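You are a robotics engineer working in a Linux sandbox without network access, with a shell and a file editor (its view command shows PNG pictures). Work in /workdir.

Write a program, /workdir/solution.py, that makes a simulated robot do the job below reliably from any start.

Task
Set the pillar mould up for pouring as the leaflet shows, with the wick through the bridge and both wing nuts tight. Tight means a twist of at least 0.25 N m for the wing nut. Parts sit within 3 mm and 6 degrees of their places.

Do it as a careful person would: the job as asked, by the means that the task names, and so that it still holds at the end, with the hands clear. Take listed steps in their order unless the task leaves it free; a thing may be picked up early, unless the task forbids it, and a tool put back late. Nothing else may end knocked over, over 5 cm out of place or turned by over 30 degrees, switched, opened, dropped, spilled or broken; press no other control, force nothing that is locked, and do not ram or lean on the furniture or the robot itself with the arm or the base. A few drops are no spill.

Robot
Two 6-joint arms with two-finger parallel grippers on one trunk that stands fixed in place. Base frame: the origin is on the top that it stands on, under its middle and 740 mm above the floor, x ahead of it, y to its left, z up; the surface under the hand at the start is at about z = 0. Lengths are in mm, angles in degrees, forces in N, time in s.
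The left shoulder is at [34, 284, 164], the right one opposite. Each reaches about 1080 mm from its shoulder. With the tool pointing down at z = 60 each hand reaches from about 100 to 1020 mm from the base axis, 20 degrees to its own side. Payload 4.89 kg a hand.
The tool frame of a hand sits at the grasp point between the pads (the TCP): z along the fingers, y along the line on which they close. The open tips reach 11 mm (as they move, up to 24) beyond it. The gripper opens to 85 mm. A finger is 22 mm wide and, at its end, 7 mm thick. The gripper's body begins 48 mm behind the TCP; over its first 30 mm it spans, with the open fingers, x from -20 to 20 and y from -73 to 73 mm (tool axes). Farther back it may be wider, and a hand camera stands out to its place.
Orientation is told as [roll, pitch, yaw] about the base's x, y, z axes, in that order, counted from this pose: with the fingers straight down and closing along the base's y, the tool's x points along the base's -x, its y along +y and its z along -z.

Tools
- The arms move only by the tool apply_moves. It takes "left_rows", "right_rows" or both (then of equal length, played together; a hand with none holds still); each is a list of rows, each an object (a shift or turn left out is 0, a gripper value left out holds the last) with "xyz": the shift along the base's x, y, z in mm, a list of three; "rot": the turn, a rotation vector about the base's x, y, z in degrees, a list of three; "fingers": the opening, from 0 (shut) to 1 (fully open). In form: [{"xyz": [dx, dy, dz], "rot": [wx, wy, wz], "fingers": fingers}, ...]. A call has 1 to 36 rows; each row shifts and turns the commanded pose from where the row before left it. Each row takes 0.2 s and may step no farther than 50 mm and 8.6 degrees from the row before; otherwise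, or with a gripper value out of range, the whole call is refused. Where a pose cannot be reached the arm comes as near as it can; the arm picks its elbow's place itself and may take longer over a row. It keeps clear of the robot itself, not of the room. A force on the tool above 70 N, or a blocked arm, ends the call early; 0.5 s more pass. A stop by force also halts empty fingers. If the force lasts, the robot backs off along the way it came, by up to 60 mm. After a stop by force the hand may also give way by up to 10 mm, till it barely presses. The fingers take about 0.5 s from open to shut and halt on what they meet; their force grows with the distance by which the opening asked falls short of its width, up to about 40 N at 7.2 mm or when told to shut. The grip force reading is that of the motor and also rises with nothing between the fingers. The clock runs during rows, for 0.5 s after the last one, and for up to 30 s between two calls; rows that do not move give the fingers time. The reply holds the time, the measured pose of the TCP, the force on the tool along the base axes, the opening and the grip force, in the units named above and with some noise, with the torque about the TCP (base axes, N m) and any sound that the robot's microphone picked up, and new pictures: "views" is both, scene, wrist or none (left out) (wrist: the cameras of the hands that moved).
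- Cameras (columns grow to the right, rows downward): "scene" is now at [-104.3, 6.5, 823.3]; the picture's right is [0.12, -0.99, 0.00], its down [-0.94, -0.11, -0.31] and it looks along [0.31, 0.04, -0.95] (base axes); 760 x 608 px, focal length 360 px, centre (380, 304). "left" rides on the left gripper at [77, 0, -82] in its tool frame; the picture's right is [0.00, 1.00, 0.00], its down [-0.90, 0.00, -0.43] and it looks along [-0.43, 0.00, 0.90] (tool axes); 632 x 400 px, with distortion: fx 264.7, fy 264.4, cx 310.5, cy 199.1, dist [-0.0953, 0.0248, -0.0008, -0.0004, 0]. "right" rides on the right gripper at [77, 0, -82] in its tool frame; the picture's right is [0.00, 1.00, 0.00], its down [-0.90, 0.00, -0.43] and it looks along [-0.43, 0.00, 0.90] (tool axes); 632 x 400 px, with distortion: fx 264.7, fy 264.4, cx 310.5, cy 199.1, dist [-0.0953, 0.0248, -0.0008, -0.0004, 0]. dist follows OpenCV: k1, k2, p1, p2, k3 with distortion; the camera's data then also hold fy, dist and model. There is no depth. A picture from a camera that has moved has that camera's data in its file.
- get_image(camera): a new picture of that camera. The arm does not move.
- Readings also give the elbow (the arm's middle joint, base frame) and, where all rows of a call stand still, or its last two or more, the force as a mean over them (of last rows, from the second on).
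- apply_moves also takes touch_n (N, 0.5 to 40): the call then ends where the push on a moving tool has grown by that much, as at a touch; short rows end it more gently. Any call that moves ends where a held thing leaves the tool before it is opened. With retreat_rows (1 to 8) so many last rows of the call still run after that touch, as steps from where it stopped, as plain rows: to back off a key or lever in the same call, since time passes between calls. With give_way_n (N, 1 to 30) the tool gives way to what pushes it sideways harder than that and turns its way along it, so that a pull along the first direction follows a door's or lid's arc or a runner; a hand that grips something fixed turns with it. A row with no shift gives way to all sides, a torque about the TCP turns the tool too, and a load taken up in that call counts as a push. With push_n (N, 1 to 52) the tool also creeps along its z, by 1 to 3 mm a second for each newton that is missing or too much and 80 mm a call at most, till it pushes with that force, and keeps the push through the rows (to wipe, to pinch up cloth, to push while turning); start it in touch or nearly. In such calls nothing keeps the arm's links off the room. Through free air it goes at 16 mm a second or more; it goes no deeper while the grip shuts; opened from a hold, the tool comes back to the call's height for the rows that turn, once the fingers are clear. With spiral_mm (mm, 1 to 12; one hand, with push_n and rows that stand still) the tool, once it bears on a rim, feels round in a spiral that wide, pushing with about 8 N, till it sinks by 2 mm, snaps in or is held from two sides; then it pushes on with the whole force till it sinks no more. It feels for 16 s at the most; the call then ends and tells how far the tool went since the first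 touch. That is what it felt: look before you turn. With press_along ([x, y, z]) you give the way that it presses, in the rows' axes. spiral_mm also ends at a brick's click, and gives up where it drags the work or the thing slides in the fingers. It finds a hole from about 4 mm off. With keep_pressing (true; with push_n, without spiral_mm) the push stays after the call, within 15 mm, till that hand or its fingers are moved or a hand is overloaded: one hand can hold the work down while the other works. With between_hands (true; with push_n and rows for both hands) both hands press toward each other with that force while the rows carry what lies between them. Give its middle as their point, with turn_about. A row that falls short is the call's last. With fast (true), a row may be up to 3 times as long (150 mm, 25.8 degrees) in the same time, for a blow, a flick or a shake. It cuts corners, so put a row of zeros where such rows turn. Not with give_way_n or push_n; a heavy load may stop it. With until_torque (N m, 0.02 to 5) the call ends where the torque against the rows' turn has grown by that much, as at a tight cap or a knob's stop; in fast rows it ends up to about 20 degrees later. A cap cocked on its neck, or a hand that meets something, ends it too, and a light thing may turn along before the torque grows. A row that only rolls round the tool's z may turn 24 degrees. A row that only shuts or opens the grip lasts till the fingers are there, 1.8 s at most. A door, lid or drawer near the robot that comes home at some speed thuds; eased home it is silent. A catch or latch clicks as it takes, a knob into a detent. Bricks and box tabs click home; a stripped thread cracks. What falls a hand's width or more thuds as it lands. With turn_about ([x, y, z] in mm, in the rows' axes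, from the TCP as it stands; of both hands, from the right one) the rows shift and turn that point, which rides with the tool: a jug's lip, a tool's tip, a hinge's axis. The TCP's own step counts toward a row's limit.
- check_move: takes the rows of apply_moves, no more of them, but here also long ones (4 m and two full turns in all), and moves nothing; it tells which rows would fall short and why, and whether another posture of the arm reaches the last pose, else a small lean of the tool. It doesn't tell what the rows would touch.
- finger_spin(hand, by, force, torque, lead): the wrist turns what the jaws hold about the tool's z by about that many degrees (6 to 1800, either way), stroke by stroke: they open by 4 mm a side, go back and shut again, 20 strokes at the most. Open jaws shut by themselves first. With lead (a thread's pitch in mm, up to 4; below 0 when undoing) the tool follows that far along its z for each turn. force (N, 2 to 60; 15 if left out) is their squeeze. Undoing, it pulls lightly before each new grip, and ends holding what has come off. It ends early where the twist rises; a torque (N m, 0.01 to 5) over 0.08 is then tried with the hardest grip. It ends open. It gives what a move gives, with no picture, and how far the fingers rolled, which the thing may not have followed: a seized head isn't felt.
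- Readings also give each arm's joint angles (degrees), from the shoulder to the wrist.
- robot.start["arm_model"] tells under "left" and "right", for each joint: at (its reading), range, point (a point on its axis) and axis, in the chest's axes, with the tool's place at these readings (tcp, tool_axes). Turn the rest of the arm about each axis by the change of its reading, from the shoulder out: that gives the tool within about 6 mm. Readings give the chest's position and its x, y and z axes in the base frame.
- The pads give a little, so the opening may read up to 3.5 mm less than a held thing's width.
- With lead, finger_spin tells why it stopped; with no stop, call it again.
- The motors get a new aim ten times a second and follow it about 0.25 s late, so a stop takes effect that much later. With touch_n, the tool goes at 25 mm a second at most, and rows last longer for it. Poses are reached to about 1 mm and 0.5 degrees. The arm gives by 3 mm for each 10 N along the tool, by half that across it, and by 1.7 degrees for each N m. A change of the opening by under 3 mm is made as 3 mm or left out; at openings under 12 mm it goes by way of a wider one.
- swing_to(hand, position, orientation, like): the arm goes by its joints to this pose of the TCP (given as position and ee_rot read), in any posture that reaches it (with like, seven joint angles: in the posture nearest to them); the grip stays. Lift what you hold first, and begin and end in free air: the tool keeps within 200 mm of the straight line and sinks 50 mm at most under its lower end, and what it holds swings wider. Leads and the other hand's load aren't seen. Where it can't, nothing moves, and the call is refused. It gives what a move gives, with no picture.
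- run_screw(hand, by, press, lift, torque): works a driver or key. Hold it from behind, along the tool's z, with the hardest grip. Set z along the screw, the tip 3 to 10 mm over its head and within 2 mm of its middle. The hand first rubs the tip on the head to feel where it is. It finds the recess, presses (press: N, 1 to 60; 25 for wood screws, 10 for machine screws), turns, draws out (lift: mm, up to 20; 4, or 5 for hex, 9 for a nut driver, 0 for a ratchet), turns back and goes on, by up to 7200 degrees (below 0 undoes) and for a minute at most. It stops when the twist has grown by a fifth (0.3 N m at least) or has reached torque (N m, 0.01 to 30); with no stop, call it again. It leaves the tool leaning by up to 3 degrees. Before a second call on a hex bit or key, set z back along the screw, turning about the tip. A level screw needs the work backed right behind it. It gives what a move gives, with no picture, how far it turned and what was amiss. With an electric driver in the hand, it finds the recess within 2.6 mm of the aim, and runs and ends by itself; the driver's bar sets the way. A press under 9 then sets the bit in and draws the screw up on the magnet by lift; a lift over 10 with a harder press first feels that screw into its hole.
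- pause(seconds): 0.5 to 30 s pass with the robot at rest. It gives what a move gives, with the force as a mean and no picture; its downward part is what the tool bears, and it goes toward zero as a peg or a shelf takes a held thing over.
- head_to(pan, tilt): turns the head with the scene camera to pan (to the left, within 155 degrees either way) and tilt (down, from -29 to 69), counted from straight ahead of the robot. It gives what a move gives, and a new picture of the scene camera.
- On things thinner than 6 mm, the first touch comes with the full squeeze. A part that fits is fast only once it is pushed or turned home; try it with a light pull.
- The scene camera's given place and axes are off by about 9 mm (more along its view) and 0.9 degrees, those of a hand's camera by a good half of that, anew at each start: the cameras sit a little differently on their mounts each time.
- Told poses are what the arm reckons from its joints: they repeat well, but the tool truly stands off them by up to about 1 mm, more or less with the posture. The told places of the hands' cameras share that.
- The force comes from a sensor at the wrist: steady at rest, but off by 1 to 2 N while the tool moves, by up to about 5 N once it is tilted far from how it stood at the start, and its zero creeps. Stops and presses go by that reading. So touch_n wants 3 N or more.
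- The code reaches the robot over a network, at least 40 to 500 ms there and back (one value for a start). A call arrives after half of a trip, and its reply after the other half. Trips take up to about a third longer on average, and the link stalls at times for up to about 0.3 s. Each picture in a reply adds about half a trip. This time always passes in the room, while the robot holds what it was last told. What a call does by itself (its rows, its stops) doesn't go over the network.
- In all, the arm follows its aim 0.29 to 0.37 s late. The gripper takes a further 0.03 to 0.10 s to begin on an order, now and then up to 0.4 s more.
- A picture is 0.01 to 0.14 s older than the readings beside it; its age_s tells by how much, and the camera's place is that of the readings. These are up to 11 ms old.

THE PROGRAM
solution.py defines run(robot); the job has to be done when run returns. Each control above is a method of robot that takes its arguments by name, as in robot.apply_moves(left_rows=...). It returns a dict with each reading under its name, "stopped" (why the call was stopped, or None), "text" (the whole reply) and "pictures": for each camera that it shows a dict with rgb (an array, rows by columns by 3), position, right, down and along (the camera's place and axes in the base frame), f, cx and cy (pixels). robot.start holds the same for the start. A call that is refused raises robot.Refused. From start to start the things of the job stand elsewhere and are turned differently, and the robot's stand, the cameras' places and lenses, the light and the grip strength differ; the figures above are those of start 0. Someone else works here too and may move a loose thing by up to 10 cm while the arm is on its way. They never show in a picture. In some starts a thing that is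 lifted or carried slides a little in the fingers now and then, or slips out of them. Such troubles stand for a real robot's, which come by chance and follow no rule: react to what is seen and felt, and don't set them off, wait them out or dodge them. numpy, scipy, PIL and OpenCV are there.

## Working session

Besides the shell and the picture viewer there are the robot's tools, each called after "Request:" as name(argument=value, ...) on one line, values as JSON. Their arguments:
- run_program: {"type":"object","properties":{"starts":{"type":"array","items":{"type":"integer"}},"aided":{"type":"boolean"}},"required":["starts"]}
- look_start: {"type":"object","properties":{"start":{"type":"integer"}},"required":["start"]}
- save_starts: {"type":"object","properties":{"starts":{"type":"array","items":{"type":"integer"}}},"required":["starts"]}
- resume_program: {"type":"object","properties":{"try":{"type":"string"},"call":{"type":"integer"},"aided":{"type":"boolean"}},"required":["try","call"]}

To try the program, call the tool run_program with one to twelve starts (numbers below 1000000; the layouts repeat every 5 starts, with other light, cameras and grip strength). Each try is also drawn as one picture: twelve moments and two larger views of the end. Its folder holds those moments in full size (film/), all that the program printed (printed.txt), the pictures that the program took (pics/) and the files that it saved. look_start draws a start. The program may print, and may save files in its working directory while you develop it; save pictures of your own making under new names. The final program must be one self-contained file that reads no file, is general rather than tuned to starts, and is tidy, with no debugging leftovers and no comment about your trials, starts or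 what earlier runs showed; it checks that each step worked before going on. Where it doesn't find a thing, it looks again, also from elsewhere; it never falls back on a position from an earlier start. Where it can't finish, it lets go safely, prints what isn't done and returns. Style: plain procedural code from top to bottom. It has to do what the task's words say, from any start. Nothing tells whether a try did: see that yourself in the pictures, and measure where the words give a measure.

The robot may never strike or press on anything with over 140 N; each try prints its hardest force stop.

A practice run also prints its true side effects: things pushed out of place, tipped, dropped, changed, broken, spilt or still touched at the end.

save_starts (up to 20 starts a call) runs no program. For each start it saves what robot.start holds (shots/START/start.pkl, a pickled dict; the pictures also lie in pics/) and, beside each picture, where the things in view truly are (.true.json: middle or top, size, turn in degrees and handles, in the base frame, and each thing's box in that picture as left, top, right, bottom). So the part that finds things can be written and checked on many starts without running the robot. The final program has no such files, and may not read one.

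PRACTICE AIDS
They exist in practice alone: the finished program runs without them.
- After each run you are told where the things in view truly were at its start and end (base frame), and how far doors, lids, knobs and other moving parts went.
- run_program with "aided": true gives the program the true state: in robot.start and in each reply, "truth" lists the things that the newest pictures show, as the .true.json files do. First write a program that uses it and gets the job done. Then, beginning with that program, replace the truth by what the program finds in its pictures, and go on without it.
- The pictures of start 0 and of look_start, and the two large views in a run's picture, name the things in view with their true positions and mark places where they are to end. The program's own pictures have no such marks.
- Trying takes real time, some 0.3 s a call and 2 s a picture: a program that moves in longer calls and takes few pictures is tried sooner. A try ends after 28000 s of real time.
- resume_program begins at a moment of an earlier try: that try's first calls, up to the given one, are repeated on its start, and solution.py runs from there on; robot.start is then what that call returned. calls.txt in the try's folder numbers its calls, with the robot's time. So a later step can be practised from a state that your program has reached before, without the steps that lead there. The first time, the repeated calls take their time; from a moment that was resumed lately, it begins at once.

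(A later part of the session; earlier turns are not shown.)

```bash
cd /workdir; grep -v "^   tighten [0-9]* ok" runs/020_start5/log.txt | cut -c1-170 | head -230
```

```text
===== seal
LOOK 000_seal_calibrate t 14.1 [230.4  -0.5 290.4] yaw 0 w 85.1
LOOK 001_seal_calibrate t 16.5 [206.9  33.8 200.5] yaw 0 w 85.1
LOOK 002_seal_calibrate t 19.3 [207.1  -5.8 189.6] yaw -50 w 85.1
LOOK 003_seal_calibrate t 22.1 [197.5 104.1 200.3] yaw 0 w 85.1
LOOK 004_seal_calibrate t 24.7 [216.5  83.5 239.5] yaw 45 w 85.1
LOOK 005_seal_calibrate t 27.2 [187.4  43.8 191.1] yaw 90 w 85.1
   fit calibrate stand q 0.93 [187.1  30.2   0. ] moved [ 3.7 -0.3  0. ] [ 0.   0.  -0.7] err [-0.9  0.2  0. ] yaw 0 tilt 0
   fit calibrate stand q 0.86 [187.1  30.2   0. ] moved [ 0.1 -0.1  0. ] [0. 0. 0.] err [-0.9  0.2  0. ] yaw 0 tilt 0
LOOK 006_seal_survey t 30.8 [150.4 230.6 289. ] yaw 90 w 85.1
   fit find seal q 0.90 [112.6 286.7  12. ] moved [1.1 0.2 0. ] [0. 0. 0.] err [-0.4 -0.3  0. ] yaw 86 tilt 0
   fit find seal q 0.81 [111.1 290.8   0. ] moved [-0.4 -0.2  0. ] [0. 0. 0.] err [ -1.9   3.8 -12. ] yaw 86 tilt 0
   fit find shell q 0.86 [200. 211.  12.] moved [-0.  1.  0.] [0.  0.  4.5] err [-1.4 -0.1  0. ] yaw 0 tilt 0
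   fit find shell q 0.76 [194.1 298.7  12. ] moved [0.1 0.2 0. ] [ 0.  0. -7.] err [-0.3 -0.3  0. ] yaw -1 tilt 0
   fit find shell q 0.80 [203.2 213.7   0. ] moved [ 0.1 -0.8  0. ] [  0.    0.  -13.5] err [  1.8   2.7 -12. ] yaw -8 tilt 0
   fit find shell q 0.71 [196.6 304.3   0. ] moved [-0.4 -0.2  0. ] [0.  0.  1.4] err [  2.2   5.3 -12. ] yaw -3 tilt 0
   fit find wick q 0.77 [118.4 203.2  12. ] moved [-0.6  0.7  0. ] [0. 0. 0.] err [-0.6  0.2  0. ] yaw 86 tilt 0
   fit find wick q 0.75 [117.1 205.1   0. ] moved [-0.4  1.1  0. ] [0. 0. 0.] err [ -1.9   2.1 -12. ] yaw 86 tilt 0
   PLAN seal yaw 150 lean [0. 0. 0.] gap 22
LOOK 007_seal_pick t 41.2 [ 75.6 272.5 175.8] yaw 150 w 58.1
   fit find seal q 0.88 [112.1 286.7  12. ] moved [0.6 0.9 0. ] [0. 0. 0.] err [-0.9 -0.3  0. ] yaw 86 tilt 0
   fit find seal q 0.60 [111.1 290.6   0. ] moved [1.  0.4 0. ] [0. 0. 0.] err [ -1.9   3.6 -12. ] yaw 86 tilt 0
LOOK 008_seal_pick t 43.7 [112.8 286.5  82.8] yaw 150 w 58.1
   fit pick seal q 0.85 [111.9 286.6  12. ] moved [-0.2 -0.1  0. ] [0. 0. 0.] err [-1.1 -0.4  0. ] yaw 86 tilt 0
   fit pick seal q 0.42 [111.1 290.5   0. ] moved [-1.   3.8  0. ] [0. 0. 0.] err [ -1.9   3.5 -12. ] yaw 86 tilt 0
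   fit refit seal q 0.87 [111.7 286.5  12. ] moved [-0.2 -0.1  0. ] [0. 0. 0.] err [-1.3 -0.5  0. ] yaw 86 tilt 0
LOOK 009_seal_pick t 47.7 [111.4 286.7  47.9] yaw 150 w 58.1
   fit refit seal q 0.79 [112.  286.2  12. ] moved [ 0.2 -0.3  0. ] [0. 0. 0.] err [-1.  -0.8  0. ] yaw 86 tilt 0
   grip 3 ok [112.6 286.2  48.8] yaw 150 F [ 0.7 -0.7  0.9] Tz -0.02 w 41.1 
LOOK 010_seal_put t 61.2 [186.4  29.4 191.7] yaw 53 w 40.7
   fit follow_held seal q 0.51 [186.6  30.2 154.9] moved [-0.4 -0.1  0. ] [-0. -0. -0.] err [-0.4  0.2 -0.1] yaw 88 tilt 0
   fit follow_held seal q 0.92 [185.9  29.2 153. ] moved [ 0.7 -0.7 -1.9] [-2.6 -4.5  0. ] err [-1.1 -0.8 -2. ] yaw 88 tilt 0
   HELD seal [ -0.4   0.2 -38.7] [  -6.9    1.7 -150.3] true [  0.9  -0.1 -36.7] yaw 124 tilt 0
   fit follow_stand stand q 0.85 [187.3  30.1   0. ] moved [0.1 0.2 0. ] [ 0.   0.  -0.2] err [-0.7  0.1  0. ] yaw 0 tilt 0
LOOK 011_seal_put t 63.6 [185.5  27.9  69.4] yaw 54 w 40.7
   fit follow_held seal q 0.46 [187.1  30.6  30.8] moved [ 0.1 -0.1 -0. ] [0. 0. 0.] err [-0.9 -0.4  1.8] yaw 88 tilt 5
   fit follow_held seal q 0.72 [187.1  30.5  33.4] moved [ 0.2 -0.1  2.6] [ 2.3  4.1 -0. ] err [-0.9 -0.5  4.4] yaw 88 tilt 5
   HELD seal [ -0.3   0.2 -36.1] [  -0.7    0.  -150.4] true [  0.2  -0.2 -40.6] yaw 124 tilt 5
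   fit follow_stand stand q 0.81 [187.   30.2   0. ] moved [-0.1 -0.3  0. ] [0.  0.  0.1] err [-1.   0.2  0. ] yaw 0 tilt 0
   sink 21 stopped in row 12 (right hand): the force on the tool changed by as mu [187.2  29.2  58.3] yaw 53 F [ 0.2 -0.3  0.3] Tz 0.00 w 41.1 
   sink 12 stopped in row 5 (right hand): the force on the tool changed by as muc [186.9  29.   56.1] yaw 53 F [ 0.5 -0.8 -0.3] Tz -0.01 w 40.7 
LOOK 012_seal_put t 76.2 [187.5  30.4 191.9] yaw 54 w 40.7
   fit follow_held seal q 0.36 [187.9  31.4 155.8] moved [-1.   0.6  0. ] [-0. -0. -0.] err [-1.1 -0.6  6.8] yaw 88 tilt 9
   fit follow_held seal q 0.70 [188.3  32.  156. ] moved [-1.6  0.9  0.2] [ 2.5  4.5 -0. ] err [-0.7 -0.   7. ] yaw 88 tilt 9
   HELD seal [  1.5   0.2 -35.9] [   6.1   -1.7 -150.3] true [  1.9  -0.4 -42.9] yaw 123 tilt 9
   fit follow_stand stand q 0.86 [187.2  30.    0. ] moved [0.2 0.2 0. ] [ 0.   0.  -0.1] err [-0.8 -0.   0. ] yaw 0 tilt 0
LOOK 013_seal_put t 78.8 [187.2  30.7  65.5] yaw 54 w 40.7
   fit follow_held seal q 0.60 [186.4  30.   29.5] moved [-0.1  0.1 -0. ] [0. 0. 0.] err [-1.6 -1.   3.5] yaw 88 tilt 4
   fit follow_held seal q 0.77 [186.6  30.3  29.2] moved [-0.6  0.3 -0.3] [ 0.7  1.3 -0. ] err [-1.4 -0.7  3.2] yaw 88 tilt 4
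   HELD seal [  2.2   0.2 -36.2] [   8.    -2.3 -150.2] true [  3.8  -0.6 -39.3] yaw 123 tilt 4
   fit follow_stand stand q 0.77 [186.9  29.9   0. ] moved [ 0.1 -0.3  0. ] [0.  0.  0.1] err [-1.1 -0.1  0. ] yaw 0 tilt 0
   sink 21 stopped in row 18 (right hand): the force on the tool changed by as mu [188.   31.9  51.1] yaw 54 F [ 0.7 -1.   0.4] Tz -0.04 w 40.7 
   grip 3 ok [187.9  30.9  50.9] yaw 54 F [ 0.3 -0.4  0.2] Tz -0.02 w 58.3 
LOOK 014_seal_seated t 93.4 [187.6  30.6 200. ] yaw 54 w 58.3
   fit follow_stand stand q 0.84 [187.4  29.9   0. ] moved [0.  0.5 0. ] [ 0.  0. -0.] err [-0.6 -0.1  0. ] yaw 0 tilt 0
   fit seated seal q 0.87 [187.6  30.6  14.2] moved [-0.7  0.   0.2] [ 0.  0. -0.] err [-0.4 -0.4  0.2] yaw 85 tilt 0
===== wick
LOOK 015_wick_survey t 96.7 [150.3 230.2 290.4] yaw 90 w 85.1
   fit find shell q 0.88 [200. 211.  12.] moved [-0.  1.  0.] [0.  0.  4.4] err [-1.4 -0.   0. ] yaw 0 tilt 0
   fit find shell q 0.77 [194.  298.7  12. ] moved [0.  0.2 0. ] [0.  0.  3.1] err [-0.3 -0.3  0. ] yaw -1 tilt 0
   fit find shell q 0.85 [203.2 213.8   0. ] moved [ 0.1 -0.7  0. ] [  0.    0.  -13.2] err [  1.8   2.7 -12. ] yaw -7 tilt 0
   fit find shell q 0.71 [196.6 304.4   0. ] moved [-0.4 -0.1  0. ] [0.  0.  1.5] err [  2.2   5.4 -12. ] yaw -2 tilt 0
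   fit find wick q 0.80 [118.5 203.1  12. ] moved [-0.5  0.6  0. ] [0. 0. 0.] err [-0.5  0.1  0. ] yaw 86 tilt 0
   fit find wick q 0.78 [117.2 205.    0. ] moved [-0.3  1.   0. ] [0. 0. 0.] err [ -1.8   2.  -12. ] yaw 86 tilt 0
   PLAN wick yaw 90 lean [0. 0. 0.] gap 42
LOOK 016_wick_pick t 104.6 [ 88.5 228.  219.2] yaw 90 w 30.4
   fit find wick q 0.79 [118.4 203.3  12. ] moved [-0.5 -0.3  0. ] [0. 0. 0.] err [-0.6  0.3  0. ] yaw 86 tilt 0
   fit find wick q 0.53 [119.1 204.9   0. ] moved [ 0.1 -0.3  0. ] [0. 0. 0.] err [  0.1   1.9 -12. ] yaw 86 tilt 0
LOOK 017_wick_pick t 106.9 [118.5 203.6 163.8] yaw 90 w 30.4
   fit pick wick q 0.79 [118.3 203.2  12. ] moved [-0.1 -0.1  0. ] [0. 0. 0.] err [-0.7  0.2  0. ] yaw 86 tilt 0
   fit pick wick q 0.61 [118.3 203.3   0. ] moved [-0.2 -0.1  0. ] [0. 0. 0.] err [ -0.7   0.3 -12. ] yaw 86 tilt 0
   fit refit wick q 0.78 [118.3 203.2  12. ] moved [-0.1  0.1  0. ] [0. 0. 0.] err [-0.7  0.2  0. ] yaw 86 tilt 0
LOOK 018_wick_pick t 110.8 [118.1 202.9 129.1] yaw 90 w 30.4
   fit refit wick q 0.89 [118.5 203.4  12. ] moved [0.2 0.1 0. ] [0. 0. 0.] err [-0.5  0.4  0. ] yaw 86 tilt 0
   grip 3 ok [118.4 203.6 129.7] yaw 90 F [ 0.5 -0.6  0.5] Tz -0.04 w 2.9 
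LOOK 019_wick_put t 122.1 [188.3  29.9 272.5] yaw 53 w 2.9
   fit follow_held wick q 0.85 [187.8  29.5 154.8] moved [-0.3 -0.6  0. ] [-0. -0. -0.] err [-0.2  0.5 -0.2] yaw 85 tilt 0
   fit follow_held wick q 0.82 [187.5  29.  156.1] moved [-0.3 -1.1  1.3] [-1.6  0.   0. ] err [-0.5  0.   1.1] yaw 85 tilt 0
   HELD wick [  -0.2    0.3 -117.7] [  0.2  -0.3 -89.8] true [  -0.5   -0.1 -117.5] yaw -175 tilt 0
   fit follow_stand stand q 0.87 [187.2  29.8   0. ] moved [ 0.1 -0.2  0. ] [0.  0.  0.1] err [-0.8 -0.2  0. ] yaw 0 tilt 0
LOOK 020_wick_put t 124.4 [188.3  30.1 158.7] yaw 53 w 2.9
   fit follow_held wick q 0.92 [188.4  30.   41. ] moved [ 0.3  0.6 -0. ] [-0.  0. -0.] err [-0.6  0.   0. ] yaw 85 tilt 0
   fit follow_held wick q 0.92 [187.8  29.1  43.9] moved [ 0.3 -0.5  2.9] [-0.6  0.   0. ] err [-1.2 -0.9  2.9] yaw 85 tilt 0
   HELD wick [   0.4    0.  -117.7] [  0.2  -0.3 -89.8] true [   0.7   -0.4 -117.7] yaw -175 tilt 0
   fit follow_stand stand q 0.82 [187.4  30.2   0. ] moved [-0.4  0.2  0. ] [ 0.   0.  -0.2] err [-0.6  0.2  0. ] yaw 0 tilt 0
   sink 14 stopped in row 14 (right hand): the force on the tool changed by as mu [187.4  30.6 148.3] yaw 53 F [-0.3 -1.   1.7] Tz -0.01 w 2.9 
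   grip 3 ok [187.4  30.6 148.3] yaw 53 F [ 0.1 -1.1  0.3] Tz -0.01 w 20.0 
LOOK 021_wick_seated t 137.4 [187.1  30.1 199.7] yaw 53 w 20.0
   fit follow_stand stand q 0.84 [187.5  30.2   0. ] moved [-0.1  0.1  0. ] [ 0.   0.  -0.1] err [-0.5  0.2  0. ] yaw 0 tilt 0
   fit seated wick q 0.91 [187.   30.3  31. ] moved [-0.4 -0.3  0. ] [0. 0. 0.] err [-1.   0.3  0. ] yaw 85 tilt 0
===== shell
LOOK 022_shell_survey t 140.8 [150.1 230.2 290.2] yaw 90 w 85.1
   fit find shell q 0.86 [200.2 211.1  12. ] moved [0.2 1.1 0. ] [0.  0.  4.4] err [-1.1  0.   0. ] yaw 0 tilt 0
   fit find shell q 0.77 [194.2 298.9  12. ] moved [0.2 0.4 0. ] [0.  0.  3.1] err [-0.2 -0.2  0. ] yaw -1 tilt 0
   fit find shell q 0.38 [222.8 185.8  12. ] moved [-2.7  1.4  0. ] [0.  0.  7.5] err [ 21.4 -25.3   0. ] yaw -37 tilt 0
   fit find shell q 0.80 [203.5 213.9   0. ] moved [ 0.4 -0.6  0. ] [  0.    0.  -12.4] err [  2.1   2.9 -12. ] yaw -6 tilt 0
   fit find shell q 0.70 [196.6 304.5   0. ] moved [-0.4 -0.   0. ] [0.  0.  1.8] err [  2.2   5.4 -12. ] yaw -2 tilt 0
   PLAN shell yaw 94 lean [0. 0. 0.] gap 43
LOOK 023_shell_pick t 149.6 [190.5 235.4 208.2] yaw 95 w 23.5
   fit find shell q 0.89 [200.1 211.1  12. ] moved [ 0.8 -0.5  0. ] [0.  0.  3.9] err [-1.3  0.   0. ] yaw -0 tilt 0
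   fit find shell q 0.50 [201.6 214.9   0. ] moved [-0.6  0.5  0. ] [ 0.   0.  -9.3] err [  0.2   3.9 -12. ] yaw -3 tilt 0
LOOK 024_shell_pick t 152.2 [222.3 212.5 153.1] yaw 94 w 23.5
   fit pick shell q 0.91 [200.1 211.1  12. ] moved [0. 0. 0.] [0.  0.  0.3] err [-1.3  0.1  0. ] yaw 0 tilt 0
   fit pick shell q 0.32 [201.6 213.8   0. ] moved [1.7 2.6 0. ] [ 0.   0.  -3.4] err [  0.2   2.7 -12. ] yaw -4 tilt 0
   fit refit shell q 0.94 [200.1 211.1  12. ] moved [0. 0. 0.] [0.  0.  0.2] err [-1.3  0.1  0. ] yaw 0 tilt 0
LOOK 025_shell_pick t 156.3 [221.6 212.8 117.7] yaw 94 w 23.5
   fit refit shell q 0.88 [199.9 211.   12. ] moved [-0.2 -0.1  0. ] [ 0.  0. -0.] err [-1.4 -0.   0. ] yaw 0 tilt 0
   grip 3 ok [222.3 212.6 117.8] yaw 94 F [ 1.1 -0.5  0.7] Tz -0.03 w 5.9 
LOOK 026_shell_put t 167.4 [211.5  31.5 261.4] yaw 95 w 5.9
   fit follow_held shell q 0.69 [189.5  30.2 155.6] moved [-0.8  0.6 -0. ] [ 0.   0.  -0.9] err [-0.9  0.1  0.6] yaw -0 tilt 0
   fit follow_held shell q 0.66 [189.7  29.8 157.4] moved [-0.7  0.2  1.8] [ 0.4  0.  -0.2] err [-0.7 -0.2  2.4] yaw 1 tilt 0
   HELD shell [   0.4   22.8 -105.6] [  0.2   0.5 -91. ] true [   0.2   21.9 -106.3] yaw -91 tilt 0
   fit follow_stand stand q 0.87 [187.4  30.3   0. ] moved [-0.1 -0.1  0. ] [0.  0.  0.1] err [-0.6  0.3  0. ] yaw 0 tilt 0
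LOOK 027_shell_put t 169.8 [212.1  32.4 146.4] yaw 96 w 5.9
   fit follow_held shell q 0.69 [190.   30.   40.7] moved [-0.  -0.5 -0. ] [-0.  -0.   0.3] err [-0.4 -0.8  0.7] yaw 0 tilt 0
   fit follow_held shell q 0.68 [190.   29.9  41.2] moved [-0.  -0.6  0.5] [0.1 0.  0.5] err [-0.4 -0.9  1.2] yaw 1 tilt 0
   HELD shell [  -0.1   22.8 -105.6] [  0.2   0.5 -90.7] true [   0.7   22.3 -106.3] yaw -91 tilt 0
   fit follow_stand stand q 0.82 [187.3  30.    0. ] moved [ 0.3 -0.1  0. ] [0. 0. 0.] err [-0.7 -0.   0. ] yaw 0 tilt 0
   sink 11 ok [212.   32.4 135.8] yaw 96 F [-0.1 -0.1  0.6] Tz 0.00 w 5.9 
   sink 17 stopped in row 16 (right hand): the force on the tool changed by as mu [209.1  32.1 122.8] yaw 95 F [ 0.2 -0.9  0.8] Tz -0.02 w 5.9 
   grip 3 ok [209.1  32.1 123. ] yaw 95 F [ 0.6 -0.6  1.7] Tz -0.01 w 9.9 
LOOK 028_shell_seated t 187.8 [208.9  31.7 200.3] yaw 95 w 9.9
   fit follow_stand stand q 0.88 [187.5  30.2   0. ] moved [-0.2  0.2  0. ] [ 0.  0. -0.] err [-0.5  0.2  0. ] yaw 0 tilt 0
   fit seated shell q 0.88 [187.8  30.1  17.1] moved [ 0.3 -0.1  0.1] [ 0.   0.  -0.2] err [-0.6  0.3  0.1] yaw -0 tilt 0
===== shell
LOOK 029_shell_survey t 191.1 [150.  230.4 290. ] yaw 90 w 84.7
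   fit find shell q 0.77 [193.9 298.5  12. ] moved [-0.1 -0.   0. ] [ 0.   0.  -6.9] err [-0.4 -0.6  0. ] yaw -1 tilt 0
   fit find shell q 0.72 [196.4 304.    0. ] moved [-0.7 -0.4  0. ] [ 0.   0.  -8.2] err [  2.   5. -12.] yaw -2 tilt 0
   fit find shell q 0.39 [227.1 186.5   0. ] moved [-2.3  0.7  0. ] [0.  0.  8.7] err [  32.8 -112.5  -12. ] yaw -35 tilt 0
   PLAN shell yaw 93 lean [0. 0. 0.] gap 102
LOOK 030_shell_pick t 199.2 [184.8 323.  208.3] yaw 93 w 24.4
   fit find shell q 0.80 [193.4 298.7  12. ] moved [0.4 1.3 0. ] [0.  0.  4.1] err [-1.  -0.3  0. ] yaw 0 tilt 0
   fit find shell q 0.54 [194.9 303.    0. ] moved [-1.1 -0.3  0. ] [ 0.   0.  -6.2] err [  0.6   3.9 -12. ] yaw -0 tilt 0
LOOK 031_shell_pick t 202.3 [215.2 300.5 152.7] yaw 94 w 24.4
   fit pick shell q 0.82 [193.4 298.8  12. ] moved [0. 0. 0.] [0.  0.  0.2] err [-1.  -0.3  0. ] yaw 0 tilt 0
   fit pick shell q 0.36 [194.7 301.3   0. ] moved [1.6 2.5 0. ] [ 0.   0.  -2.9] err [  0.4   2.3 -12. ] yaw -3 tilt 0
   fit refit shell q 0.86 [193.4 298.8  12. ] moved [0. 0. 0.] [0.  0.  0.3] err [-1.  -0.3  0. ] yaw 1 tilt 0
LOOK 032_shell_pick t 206.4 [215.  300.6 118.1] yaw 95 w 24.4
   fit refit shell q 0.88 [193.5 298.5  12. ] moved [ 0.  -0.3  0. ] [0.  0.  0.1] err [-0.9 -0.5  0. ] yaw 1 tilt 0
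   grip 3 ok [215.9 299.4 118. ] yaw 94 F [-0.1 -0.1  0.7] Tz -0.03 w 5.9 
LOOK 033_shell_put t 220.9 [162.   28.5 261.4] yaw -85 w 5.9
   fit follow_held shell q 0.67 [183.8  30.1 155.4] moved [-0.  -0.7 -0. ] [-0.  -0.   0.7] err [-0.8 -0.3  0.4] yaw -0 tilt 1
   fit follow_held shell q 0.64 [183.9  29.9 153.9] moved [-0.1 -0.5 -1.5] [-0.4  0.   0.1] err [-0.7 -0.5 -1.1] yaw -1 tilt 1
   HELD shell [  -0.4   22.  -106. ] [ -0.2   0.2 -89.1] true [  -0.7   22.8 -106.4] yaw -89 tilt 1
   fit follow_stand stand q 0.95 [186.6  30.    0. ] moved [ 0.1 -0.9  0. ] [0.  0.  0.1] err [-1.4  0.   0. ] yaw 0 tilt 0
LOOK 034_shell_put t 223.3 [162.   27.4 146.9] yaw -85 w 5.9
   fit follow_held shell q 0.58 [183.8  29.2  40.8] moved [-0.2  0.4  0. ] [ 0.   0.  -0.3] err [-0.8 -0.3 -0.2] yaw -1 tilt 1
   fit follow_held shell q 0.57 [183.8  29.4  40. ] moved [-0.2  0.2 -0.8] [-0.5  0.  -0.6] err [-0.8 -0.  -1. ] yaw -1 tilt 1
   HELD shell [   0.    22.2 -106. ] [ -0.2   0.2 -89.4] true [  -0.2   23.  -105.8] yaw -89 tilt 1
   fit follow_stand stand q 0.92 [187.2  29.3   0. ] moved [0.7 0.5 0. ] [ 0.   0.  -0.1] err [-0.8 -0.7  0. ] yaw 0 tilt 0
   sink 11 ok [162.2  28.3 136.3] yaw -85 F [ 0.3 -1.1  0.2] Tz -0.02 w 5.9 
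   sink 17 stopped in row 16 (right hand): the force on the tool changed by as mu [165.6  28.3 123. ] yaw -85 F [ 0.  -0.8  1.5] Tz -0.02 w 5.9 
   grip 3 ok [165.6  28.3 123.1] yaw -85 F [ 0.6 -0.6  1.5] Tz -0.02 w 9.9 
LOOK 035_shell_seated t 241.5 [165.4  28.1 199.5] yaw -85 w 9.9
   fit follow_stand stand q 0.90 [186.7  29.8   0. ] moved [-0.5 -0.4  0. ] [0. 0. 0.] err [-1.3 -0.2  0. ] yaw 0 tilt 0
   fit seated shell q 0.70 [187.3  30.9  17.5] moved [-0.7 -1.   0.5] [ 0.  0. -0.] err [-0.3  0.4  0.5] yaw -1 tilt 0
===== band
LOOK 036_band_survey t 248.2 [150.  230.7 290.7] yaw 90 w 85.1
LOOK 037_band_survey t 254.7 [240.2 269.7 290.1] yaw 70 w 85.1
LOOK 038_band_calibrate t 276.2 [229.8   0.2 290.4] yaw 0 w 85.1
LOOK 039_band_calibrate t 278.7 [213.2  29.9 199.9] yaw 0 w 85.1
LOOK 040_band_calibrate t 281.4 [212.8  69.6 190.5] yaw 50 w 85.1
LOOK 041_band_calibrate t 284.2 [203.3 -40.4 200.4] yaw 1 w 85.1
LOOK 042_band_calibrate t 286.8 [223.3 -20.9 239.5] yaw -45 w 85.1
LOOK 043_band_calibrate t 289.4 [192.8  19.3 190.2] yaw -90 w 85.1
   fit calibrate stand q 0.90 [188.4  30.9   0. ] moved [-1.9 -4.4  0. ] [ 0.   0.  -0.4] err [0.4 0.9 0. ] yaw 1 tilt 0
   fit calibrate stand q 0.83 [188.4  30.9   0. ] moved [ 0.1 -0.   0. ] [ 0.   0.  -0.1] err [0.4 0.9 0. ] yaw 0 tilt 0
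LOOK 044_band_survey t 293.3 [ 149.6 -229.5  289.8] yaw -90 w 85.1
   fit find band q 0.66 [ 102.8 -166.5   12. ] moved [ 0.3 -0.5  0. ] [0. 0. 0.] err [-0.2  0.5  0. ] yaw 83 tilt 0
   fit find band q 0.52 [ 102.6 -168.3    0. ] moved [ 1.6 -0.8  0. ] [0. 0. 0.] err [ -0.4  -1.3 -12. ] yaw 83 tilt 0
   fit find bridge q 0.73 [ 193.3 -201.6   20. ] moved [-0.4 -0.6  0. ] [0.  0.  0.8] err [0.3 1.4 0. ] yaw -0 tilt 0
   fit find bridge q 0.40 [ 195.  -216.7   20. ] moved [-3.3 -0.1  0. ] [0.  0.  0.8] err [  2.  -13.7   0. ] yaw -0 tilt 0
   fit find bridge q 0.57 [ 194.3 -202.3   12. ] moved [-1.3 -1.1  0. ] [0.  0.  0.7] err [ 1.3  0.7 -8. ] yaw -0 tilt 0
   fit find bridge q 0.37 [ 196.3 -219.9   12. ] moved [-1.7 -0.5  0. ] [0.  0.  0.7] err [  3.3 -16.9  -8. ] yaw -0 tilt 0
   fit find bridge q 0.45 [ 195.7 -200.6    0. ] moved [-2.9  0.5  0. ] [0.  0.  0.7] err [  2.7   2.4 -20. ] yaw -0 tilt 0
   fit find collar q 0.85 [ 113.8 -258.    12. ] moved [-0.7 -0.5  0. ] [0. 0. 0.] err [0.8 1.  0. ] yaw 83 tilt 0
   fit find collar q 0.68 [ 112.6 -262.6    0. ] moved [-0.4 -0.6  0. ] [0. 0. 0.] err [ -0.4  -3.6 -12. ] yaw 83 tilt 0
   fit find nut q 0.66 [  41.9 -260.4   12. ] moved [ 1.3 -0.8  0. ] [ 0.   0.  -3.4] err [0.9 0.6 0. ] yaw -0 tilt 0
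   fit find nut q 0.61 [  32.5 -180.9   12. ] moved [-0.   0.5  0. ] [ 0.   0.  -2.4] err [0.5 1.1 0. ] yaw 1 tilt 0
   fit find nut q 0.69 [  38.2 -264.3    0. ] moved [0.8 0.  0. ] [ 0.  0. -3.] err [ -2.8  -3.3 -12. ] yaw -0 tilt 0
   fit find nut q 0.59 [  28.3 -182.1    0. ] moved [-0.5 -0.6  0. ] [ 0.   0.  -3.1] err [ -3.7  -0.1 -12. ] yaw -0 tilt 0
   PLAN band yaw -120 lean [ 0.  0. -0.] gap 17
LOOK 045_band_pick t 300.4 [ 116.5 -203.2  174.5] yaw -120 w 74.4
   fit find band q 0.66 [ 103.1 -166.5   12. ] moved [-0.2 -0.5  0. ] [0. 0. 0.] err [0.1 0.5 0. ] yaw 83 tilt 0
   fit find band q 0.37 [ 101.3 -166.     0. ] moved [1.  1.5 0. ] [0. 0. 0.] err [ -1.7   1.  -12. ] yaw 83 tilt 0
LOOK 046_band_pick t 302.9 [ 103.6 -166.    75.5] yaw -120 w 74.4
   fit pick band q 0.72 [ 103.3 -166.5   12. ] moved [0.1 0.  0. ] [0. 0. 0.] err [0.3 0.5 0. ] yaw 83 tilt 0
   fit pick band q 0.32 [ 102.6 -167.6    0. ] moved [-0.6 -1.1  0. ] [0. 0. 0.] err [ -0.4  -0.6 -12. ] yaw 83 tilt 0
   fit refit band q 0.80 [ 103.3 -166.5   12. ] moved [0.1 0.  0. ] [0. 0. 0.] err [0.3 0.5 0. ] yaw 83 tilt 0
LOOK 047_band_pick t 307.0 [ 103.3 -166.    40.5] yaw -120 w 74.4
   fit refit band q 0.72 [ 103.  -166.5   12. ] moved [-0.3 -0.   0. ] [0. 0. 0.] err [0.  0.5 0. ] yaw 83 tilt 0
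   grip 3 ok [ 103.4 -166.4   39.6] yaw -120 F [-0.2  0.3  0.2] Tz 0.02 w 58.3 
LOOK 048_band_put t 319.3 [188.5  31.8 182.7] yaw -85 w 58.3
   fit follow_held band q 0.71 [188.6  31.4 155.1] moved [ 0.1 -0.1  0. ] [-0. -0.  0.] err [0.6 0.4 0.1] yaw 83 tilt 0
   fit follow_held band q 0.74 [188.6  31.1 154.6] moved [-0.  -0.4 -0.5] [-0.7  0.4 -0. ] err [ 0.6  0.1 -0.4] yaw 83 tilt 0
   HELD band [  0.2   0.2 -27.6] [  0.   -0.  119.9] true [  0.6  -0.5 -27.7] yaw 37 tilt 0
   fit follow_stand stand q 0.85 [188.4  30.6   0. ] moved [ 0.3 -0.   0. ] [0. 0. 0.] err [0.4 0.6 0. ] yaw 1 tilt 0
LOOK 049_band_put t 321.1 [187.8  30.1 140.6] yaw -84 w 58.3
   fit follow_held band q 0.75 [188.1  29.9 113. ] moved [ 0.   0.2 -0. ] [-0. -0. -0.] err [1.1 0.9 0. ] yaw 83 tilt 0
   fit follow_held band q 0.76 [188.1  29.6 112.5] moved [-0.2 -0.2 -0.5] [-0.6  0.4  0. ] err [ 1.1  0.6 -0.5] yaw 83 tilt 0
   HELD band [  0.1   0.1 -27.6] [  0.   -0.  119.9] true [  0.9  -1.  -27.6] yaw 36 tilt 0
   fit follow_stand stand q 0.81 [188.4  30.7   0. ] moved [-0.1 -0.   0. ] [ 0.  0. -0.] err [0.4 0.7 0. ] yaw 0 tilt 0
   sink 49 ok [188.8  30.6  91.6] yaw -85 F [-0.7 -0.2  0.6] Tz 0.02 w 58.3 
   grip 3 ok [188.7  30.6  91.6] yaw -84 F [-0.4 -0.3  0.5] Tz 0.01 w 74.4 
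LOOK 050_band_seated t 342.4 [188.2  31.1 199.9] yaw -84 w 74.4
   fit follow_stand stand q 0.83 [188.4  30.9   0. ] moved [-0.2  0.1  0. ] [0. 0. 0.] err [0.4 0.9 0. ] yaw 0 tilt 0
   fit seated band q 0.62 [188.8  31.3  61.6] moved [0.5 0.  0.6] [ 0.  0. -0.] err [0.8 1.3 0.6] yaw 83 tilt 0
===== collar
LOOK 051_collar_survey t 346.1 [ 149.6 -230.4  289.6] yaw -90 w 85.1
   fit find bridge q 0.78 [ 193.3 -201.4   20. ] moved [-0.7 -0.6  0. ] [0.  0.  0.8] err [0.3 1.6 0. ] yaw -0 tilt 0
   fit find bridge q 0.39 [ 195.1 -216.6   20. ] moved [-3.6 -1.6  0. ] [0.  0.  0.7] err [  2.1 -13.6   0. ] yaw -0 tilt 0
   fit find bridge q 0.36 [ 190.9 -181.2   20. ] moved [-2.9 -1.3  0. ] [0.  0.  0.9] err [-2.1 21.8  0. ] yaw -0 tilt 0
   fit find bridge q 0.65 [ 194.5 -202.9   12. ] moved [-0.7 -0.9  0. ] [0.  0.  0.7] err [ 1.5  0.1 -8. ] yaw -0 tilt 0
   fit find bridge q 0.40 [ 196.4 -219.7   12. ] moved [-1.9 -0.4  0. ] [0.  0.  0.6] err [  3.4 -16.7  -8. ] yaw -0 tilt 0
   fit find bridge q 0.51 [ 195.8 -200.2    0. ] moved [-3.3  0.6  0. ] [0.  0.  0.7] err [  2.8   2.8 -20. ] yaw -0 tilt 0
   fit find bridge q 0.37 [ 193.3 -179.     0. ] moved [-2.  -0.5  0. ] [0.  0.  0.9] err [  0.3  24.  -20. ] yaw -0 tilt 0
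   fit find collar q 0.82 [ 114.  -257.9   12. ] moved [-0.5 -0.4  0. ] [0. 0. 0.] err [1.  1.1 0. ] yaw 83 tilt 0
   fit find collar q 0.59 [ 112.7 -262.6    0. ] moved [-0.3 -0.6  0. ] [0. 0. 0.] err [ -0.3  -3.6 -12. ] yaw 83 tilt 0
   fit find nut q 0.61 [  32.5 -180.9   12. ] moved [-0.2 -1.   0. ] [ 0.   0.  -2.5] err [0.5 1.1 0. ] yaw 1 tilt 0
   fit find nut q 0.65 [  42.  -260.4   12. ] moved [-0.2 -0.4  0. ] [ 0.   0.  -3.2] err [1.  0.6 0. ] yaw -0 tilt 0
   fit find nut q 0.59 [  28.4 -182.1    0. ] moved [-0.5 -0.6  0. ] [ 0.  0. -3.] err [ -3.6  -0.1 -12. ] yaw -0 tilt 0
   fit find nut q 0.68 [  38.3 -264.2    0. ] moved [0.8 0.1 0. ] [ 0.   0.  -3.5] err [ -2.7  -3.2 -12. ] yaw -0 tilt 0
   PLAN collar yaw -90 lean [0. 0. 0.] gap 15
LOOK 052_collar_pick t 353.0 [ 144.4 -282.8  175.1] yaw -90 w 74.4
   fit find collar q 0.84 [ 114.2 -257.9   12. ] moved [-0.3 -0.5  0. ] [0. 0. 0.] err [1.2 1.1 0. ] yaw 83 tilt 0
   fit find collar q 0.60 [ 112.8 -262.6    0. ] moved [-0.1 -0.6  0. ] [0. 0. 0.] err [ -0.2  -3.6 -12. ] yaw 83 tilt 0
LOOK 053_collar_pick t 355.4 [ 113.9 -257.7   73.1] yaw -90 w 74.4
   fit pick collar q 0.84 [ 114.2 -257.8   12. ] moved [-0.   0.1  0. ] [0. 0. 0.] err [1.2 1.2 0. ] yaw 83 tilt 0
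   fit pick collar q 0.33 [ 114.5 -259.9    0. ] moved [ 0.3 -2.   0. ] [0. 0. 0.] err [  1.5  -0.9 -12. ] yaw 83 tilt 0
   fit refit collar q 0.80 [ 114.2 -257.6   12. ] moved [-0.   0.1  0. ] [0. 0. 0.] err [1.2 1.4 0. ] yaw 83 tilt 0
```

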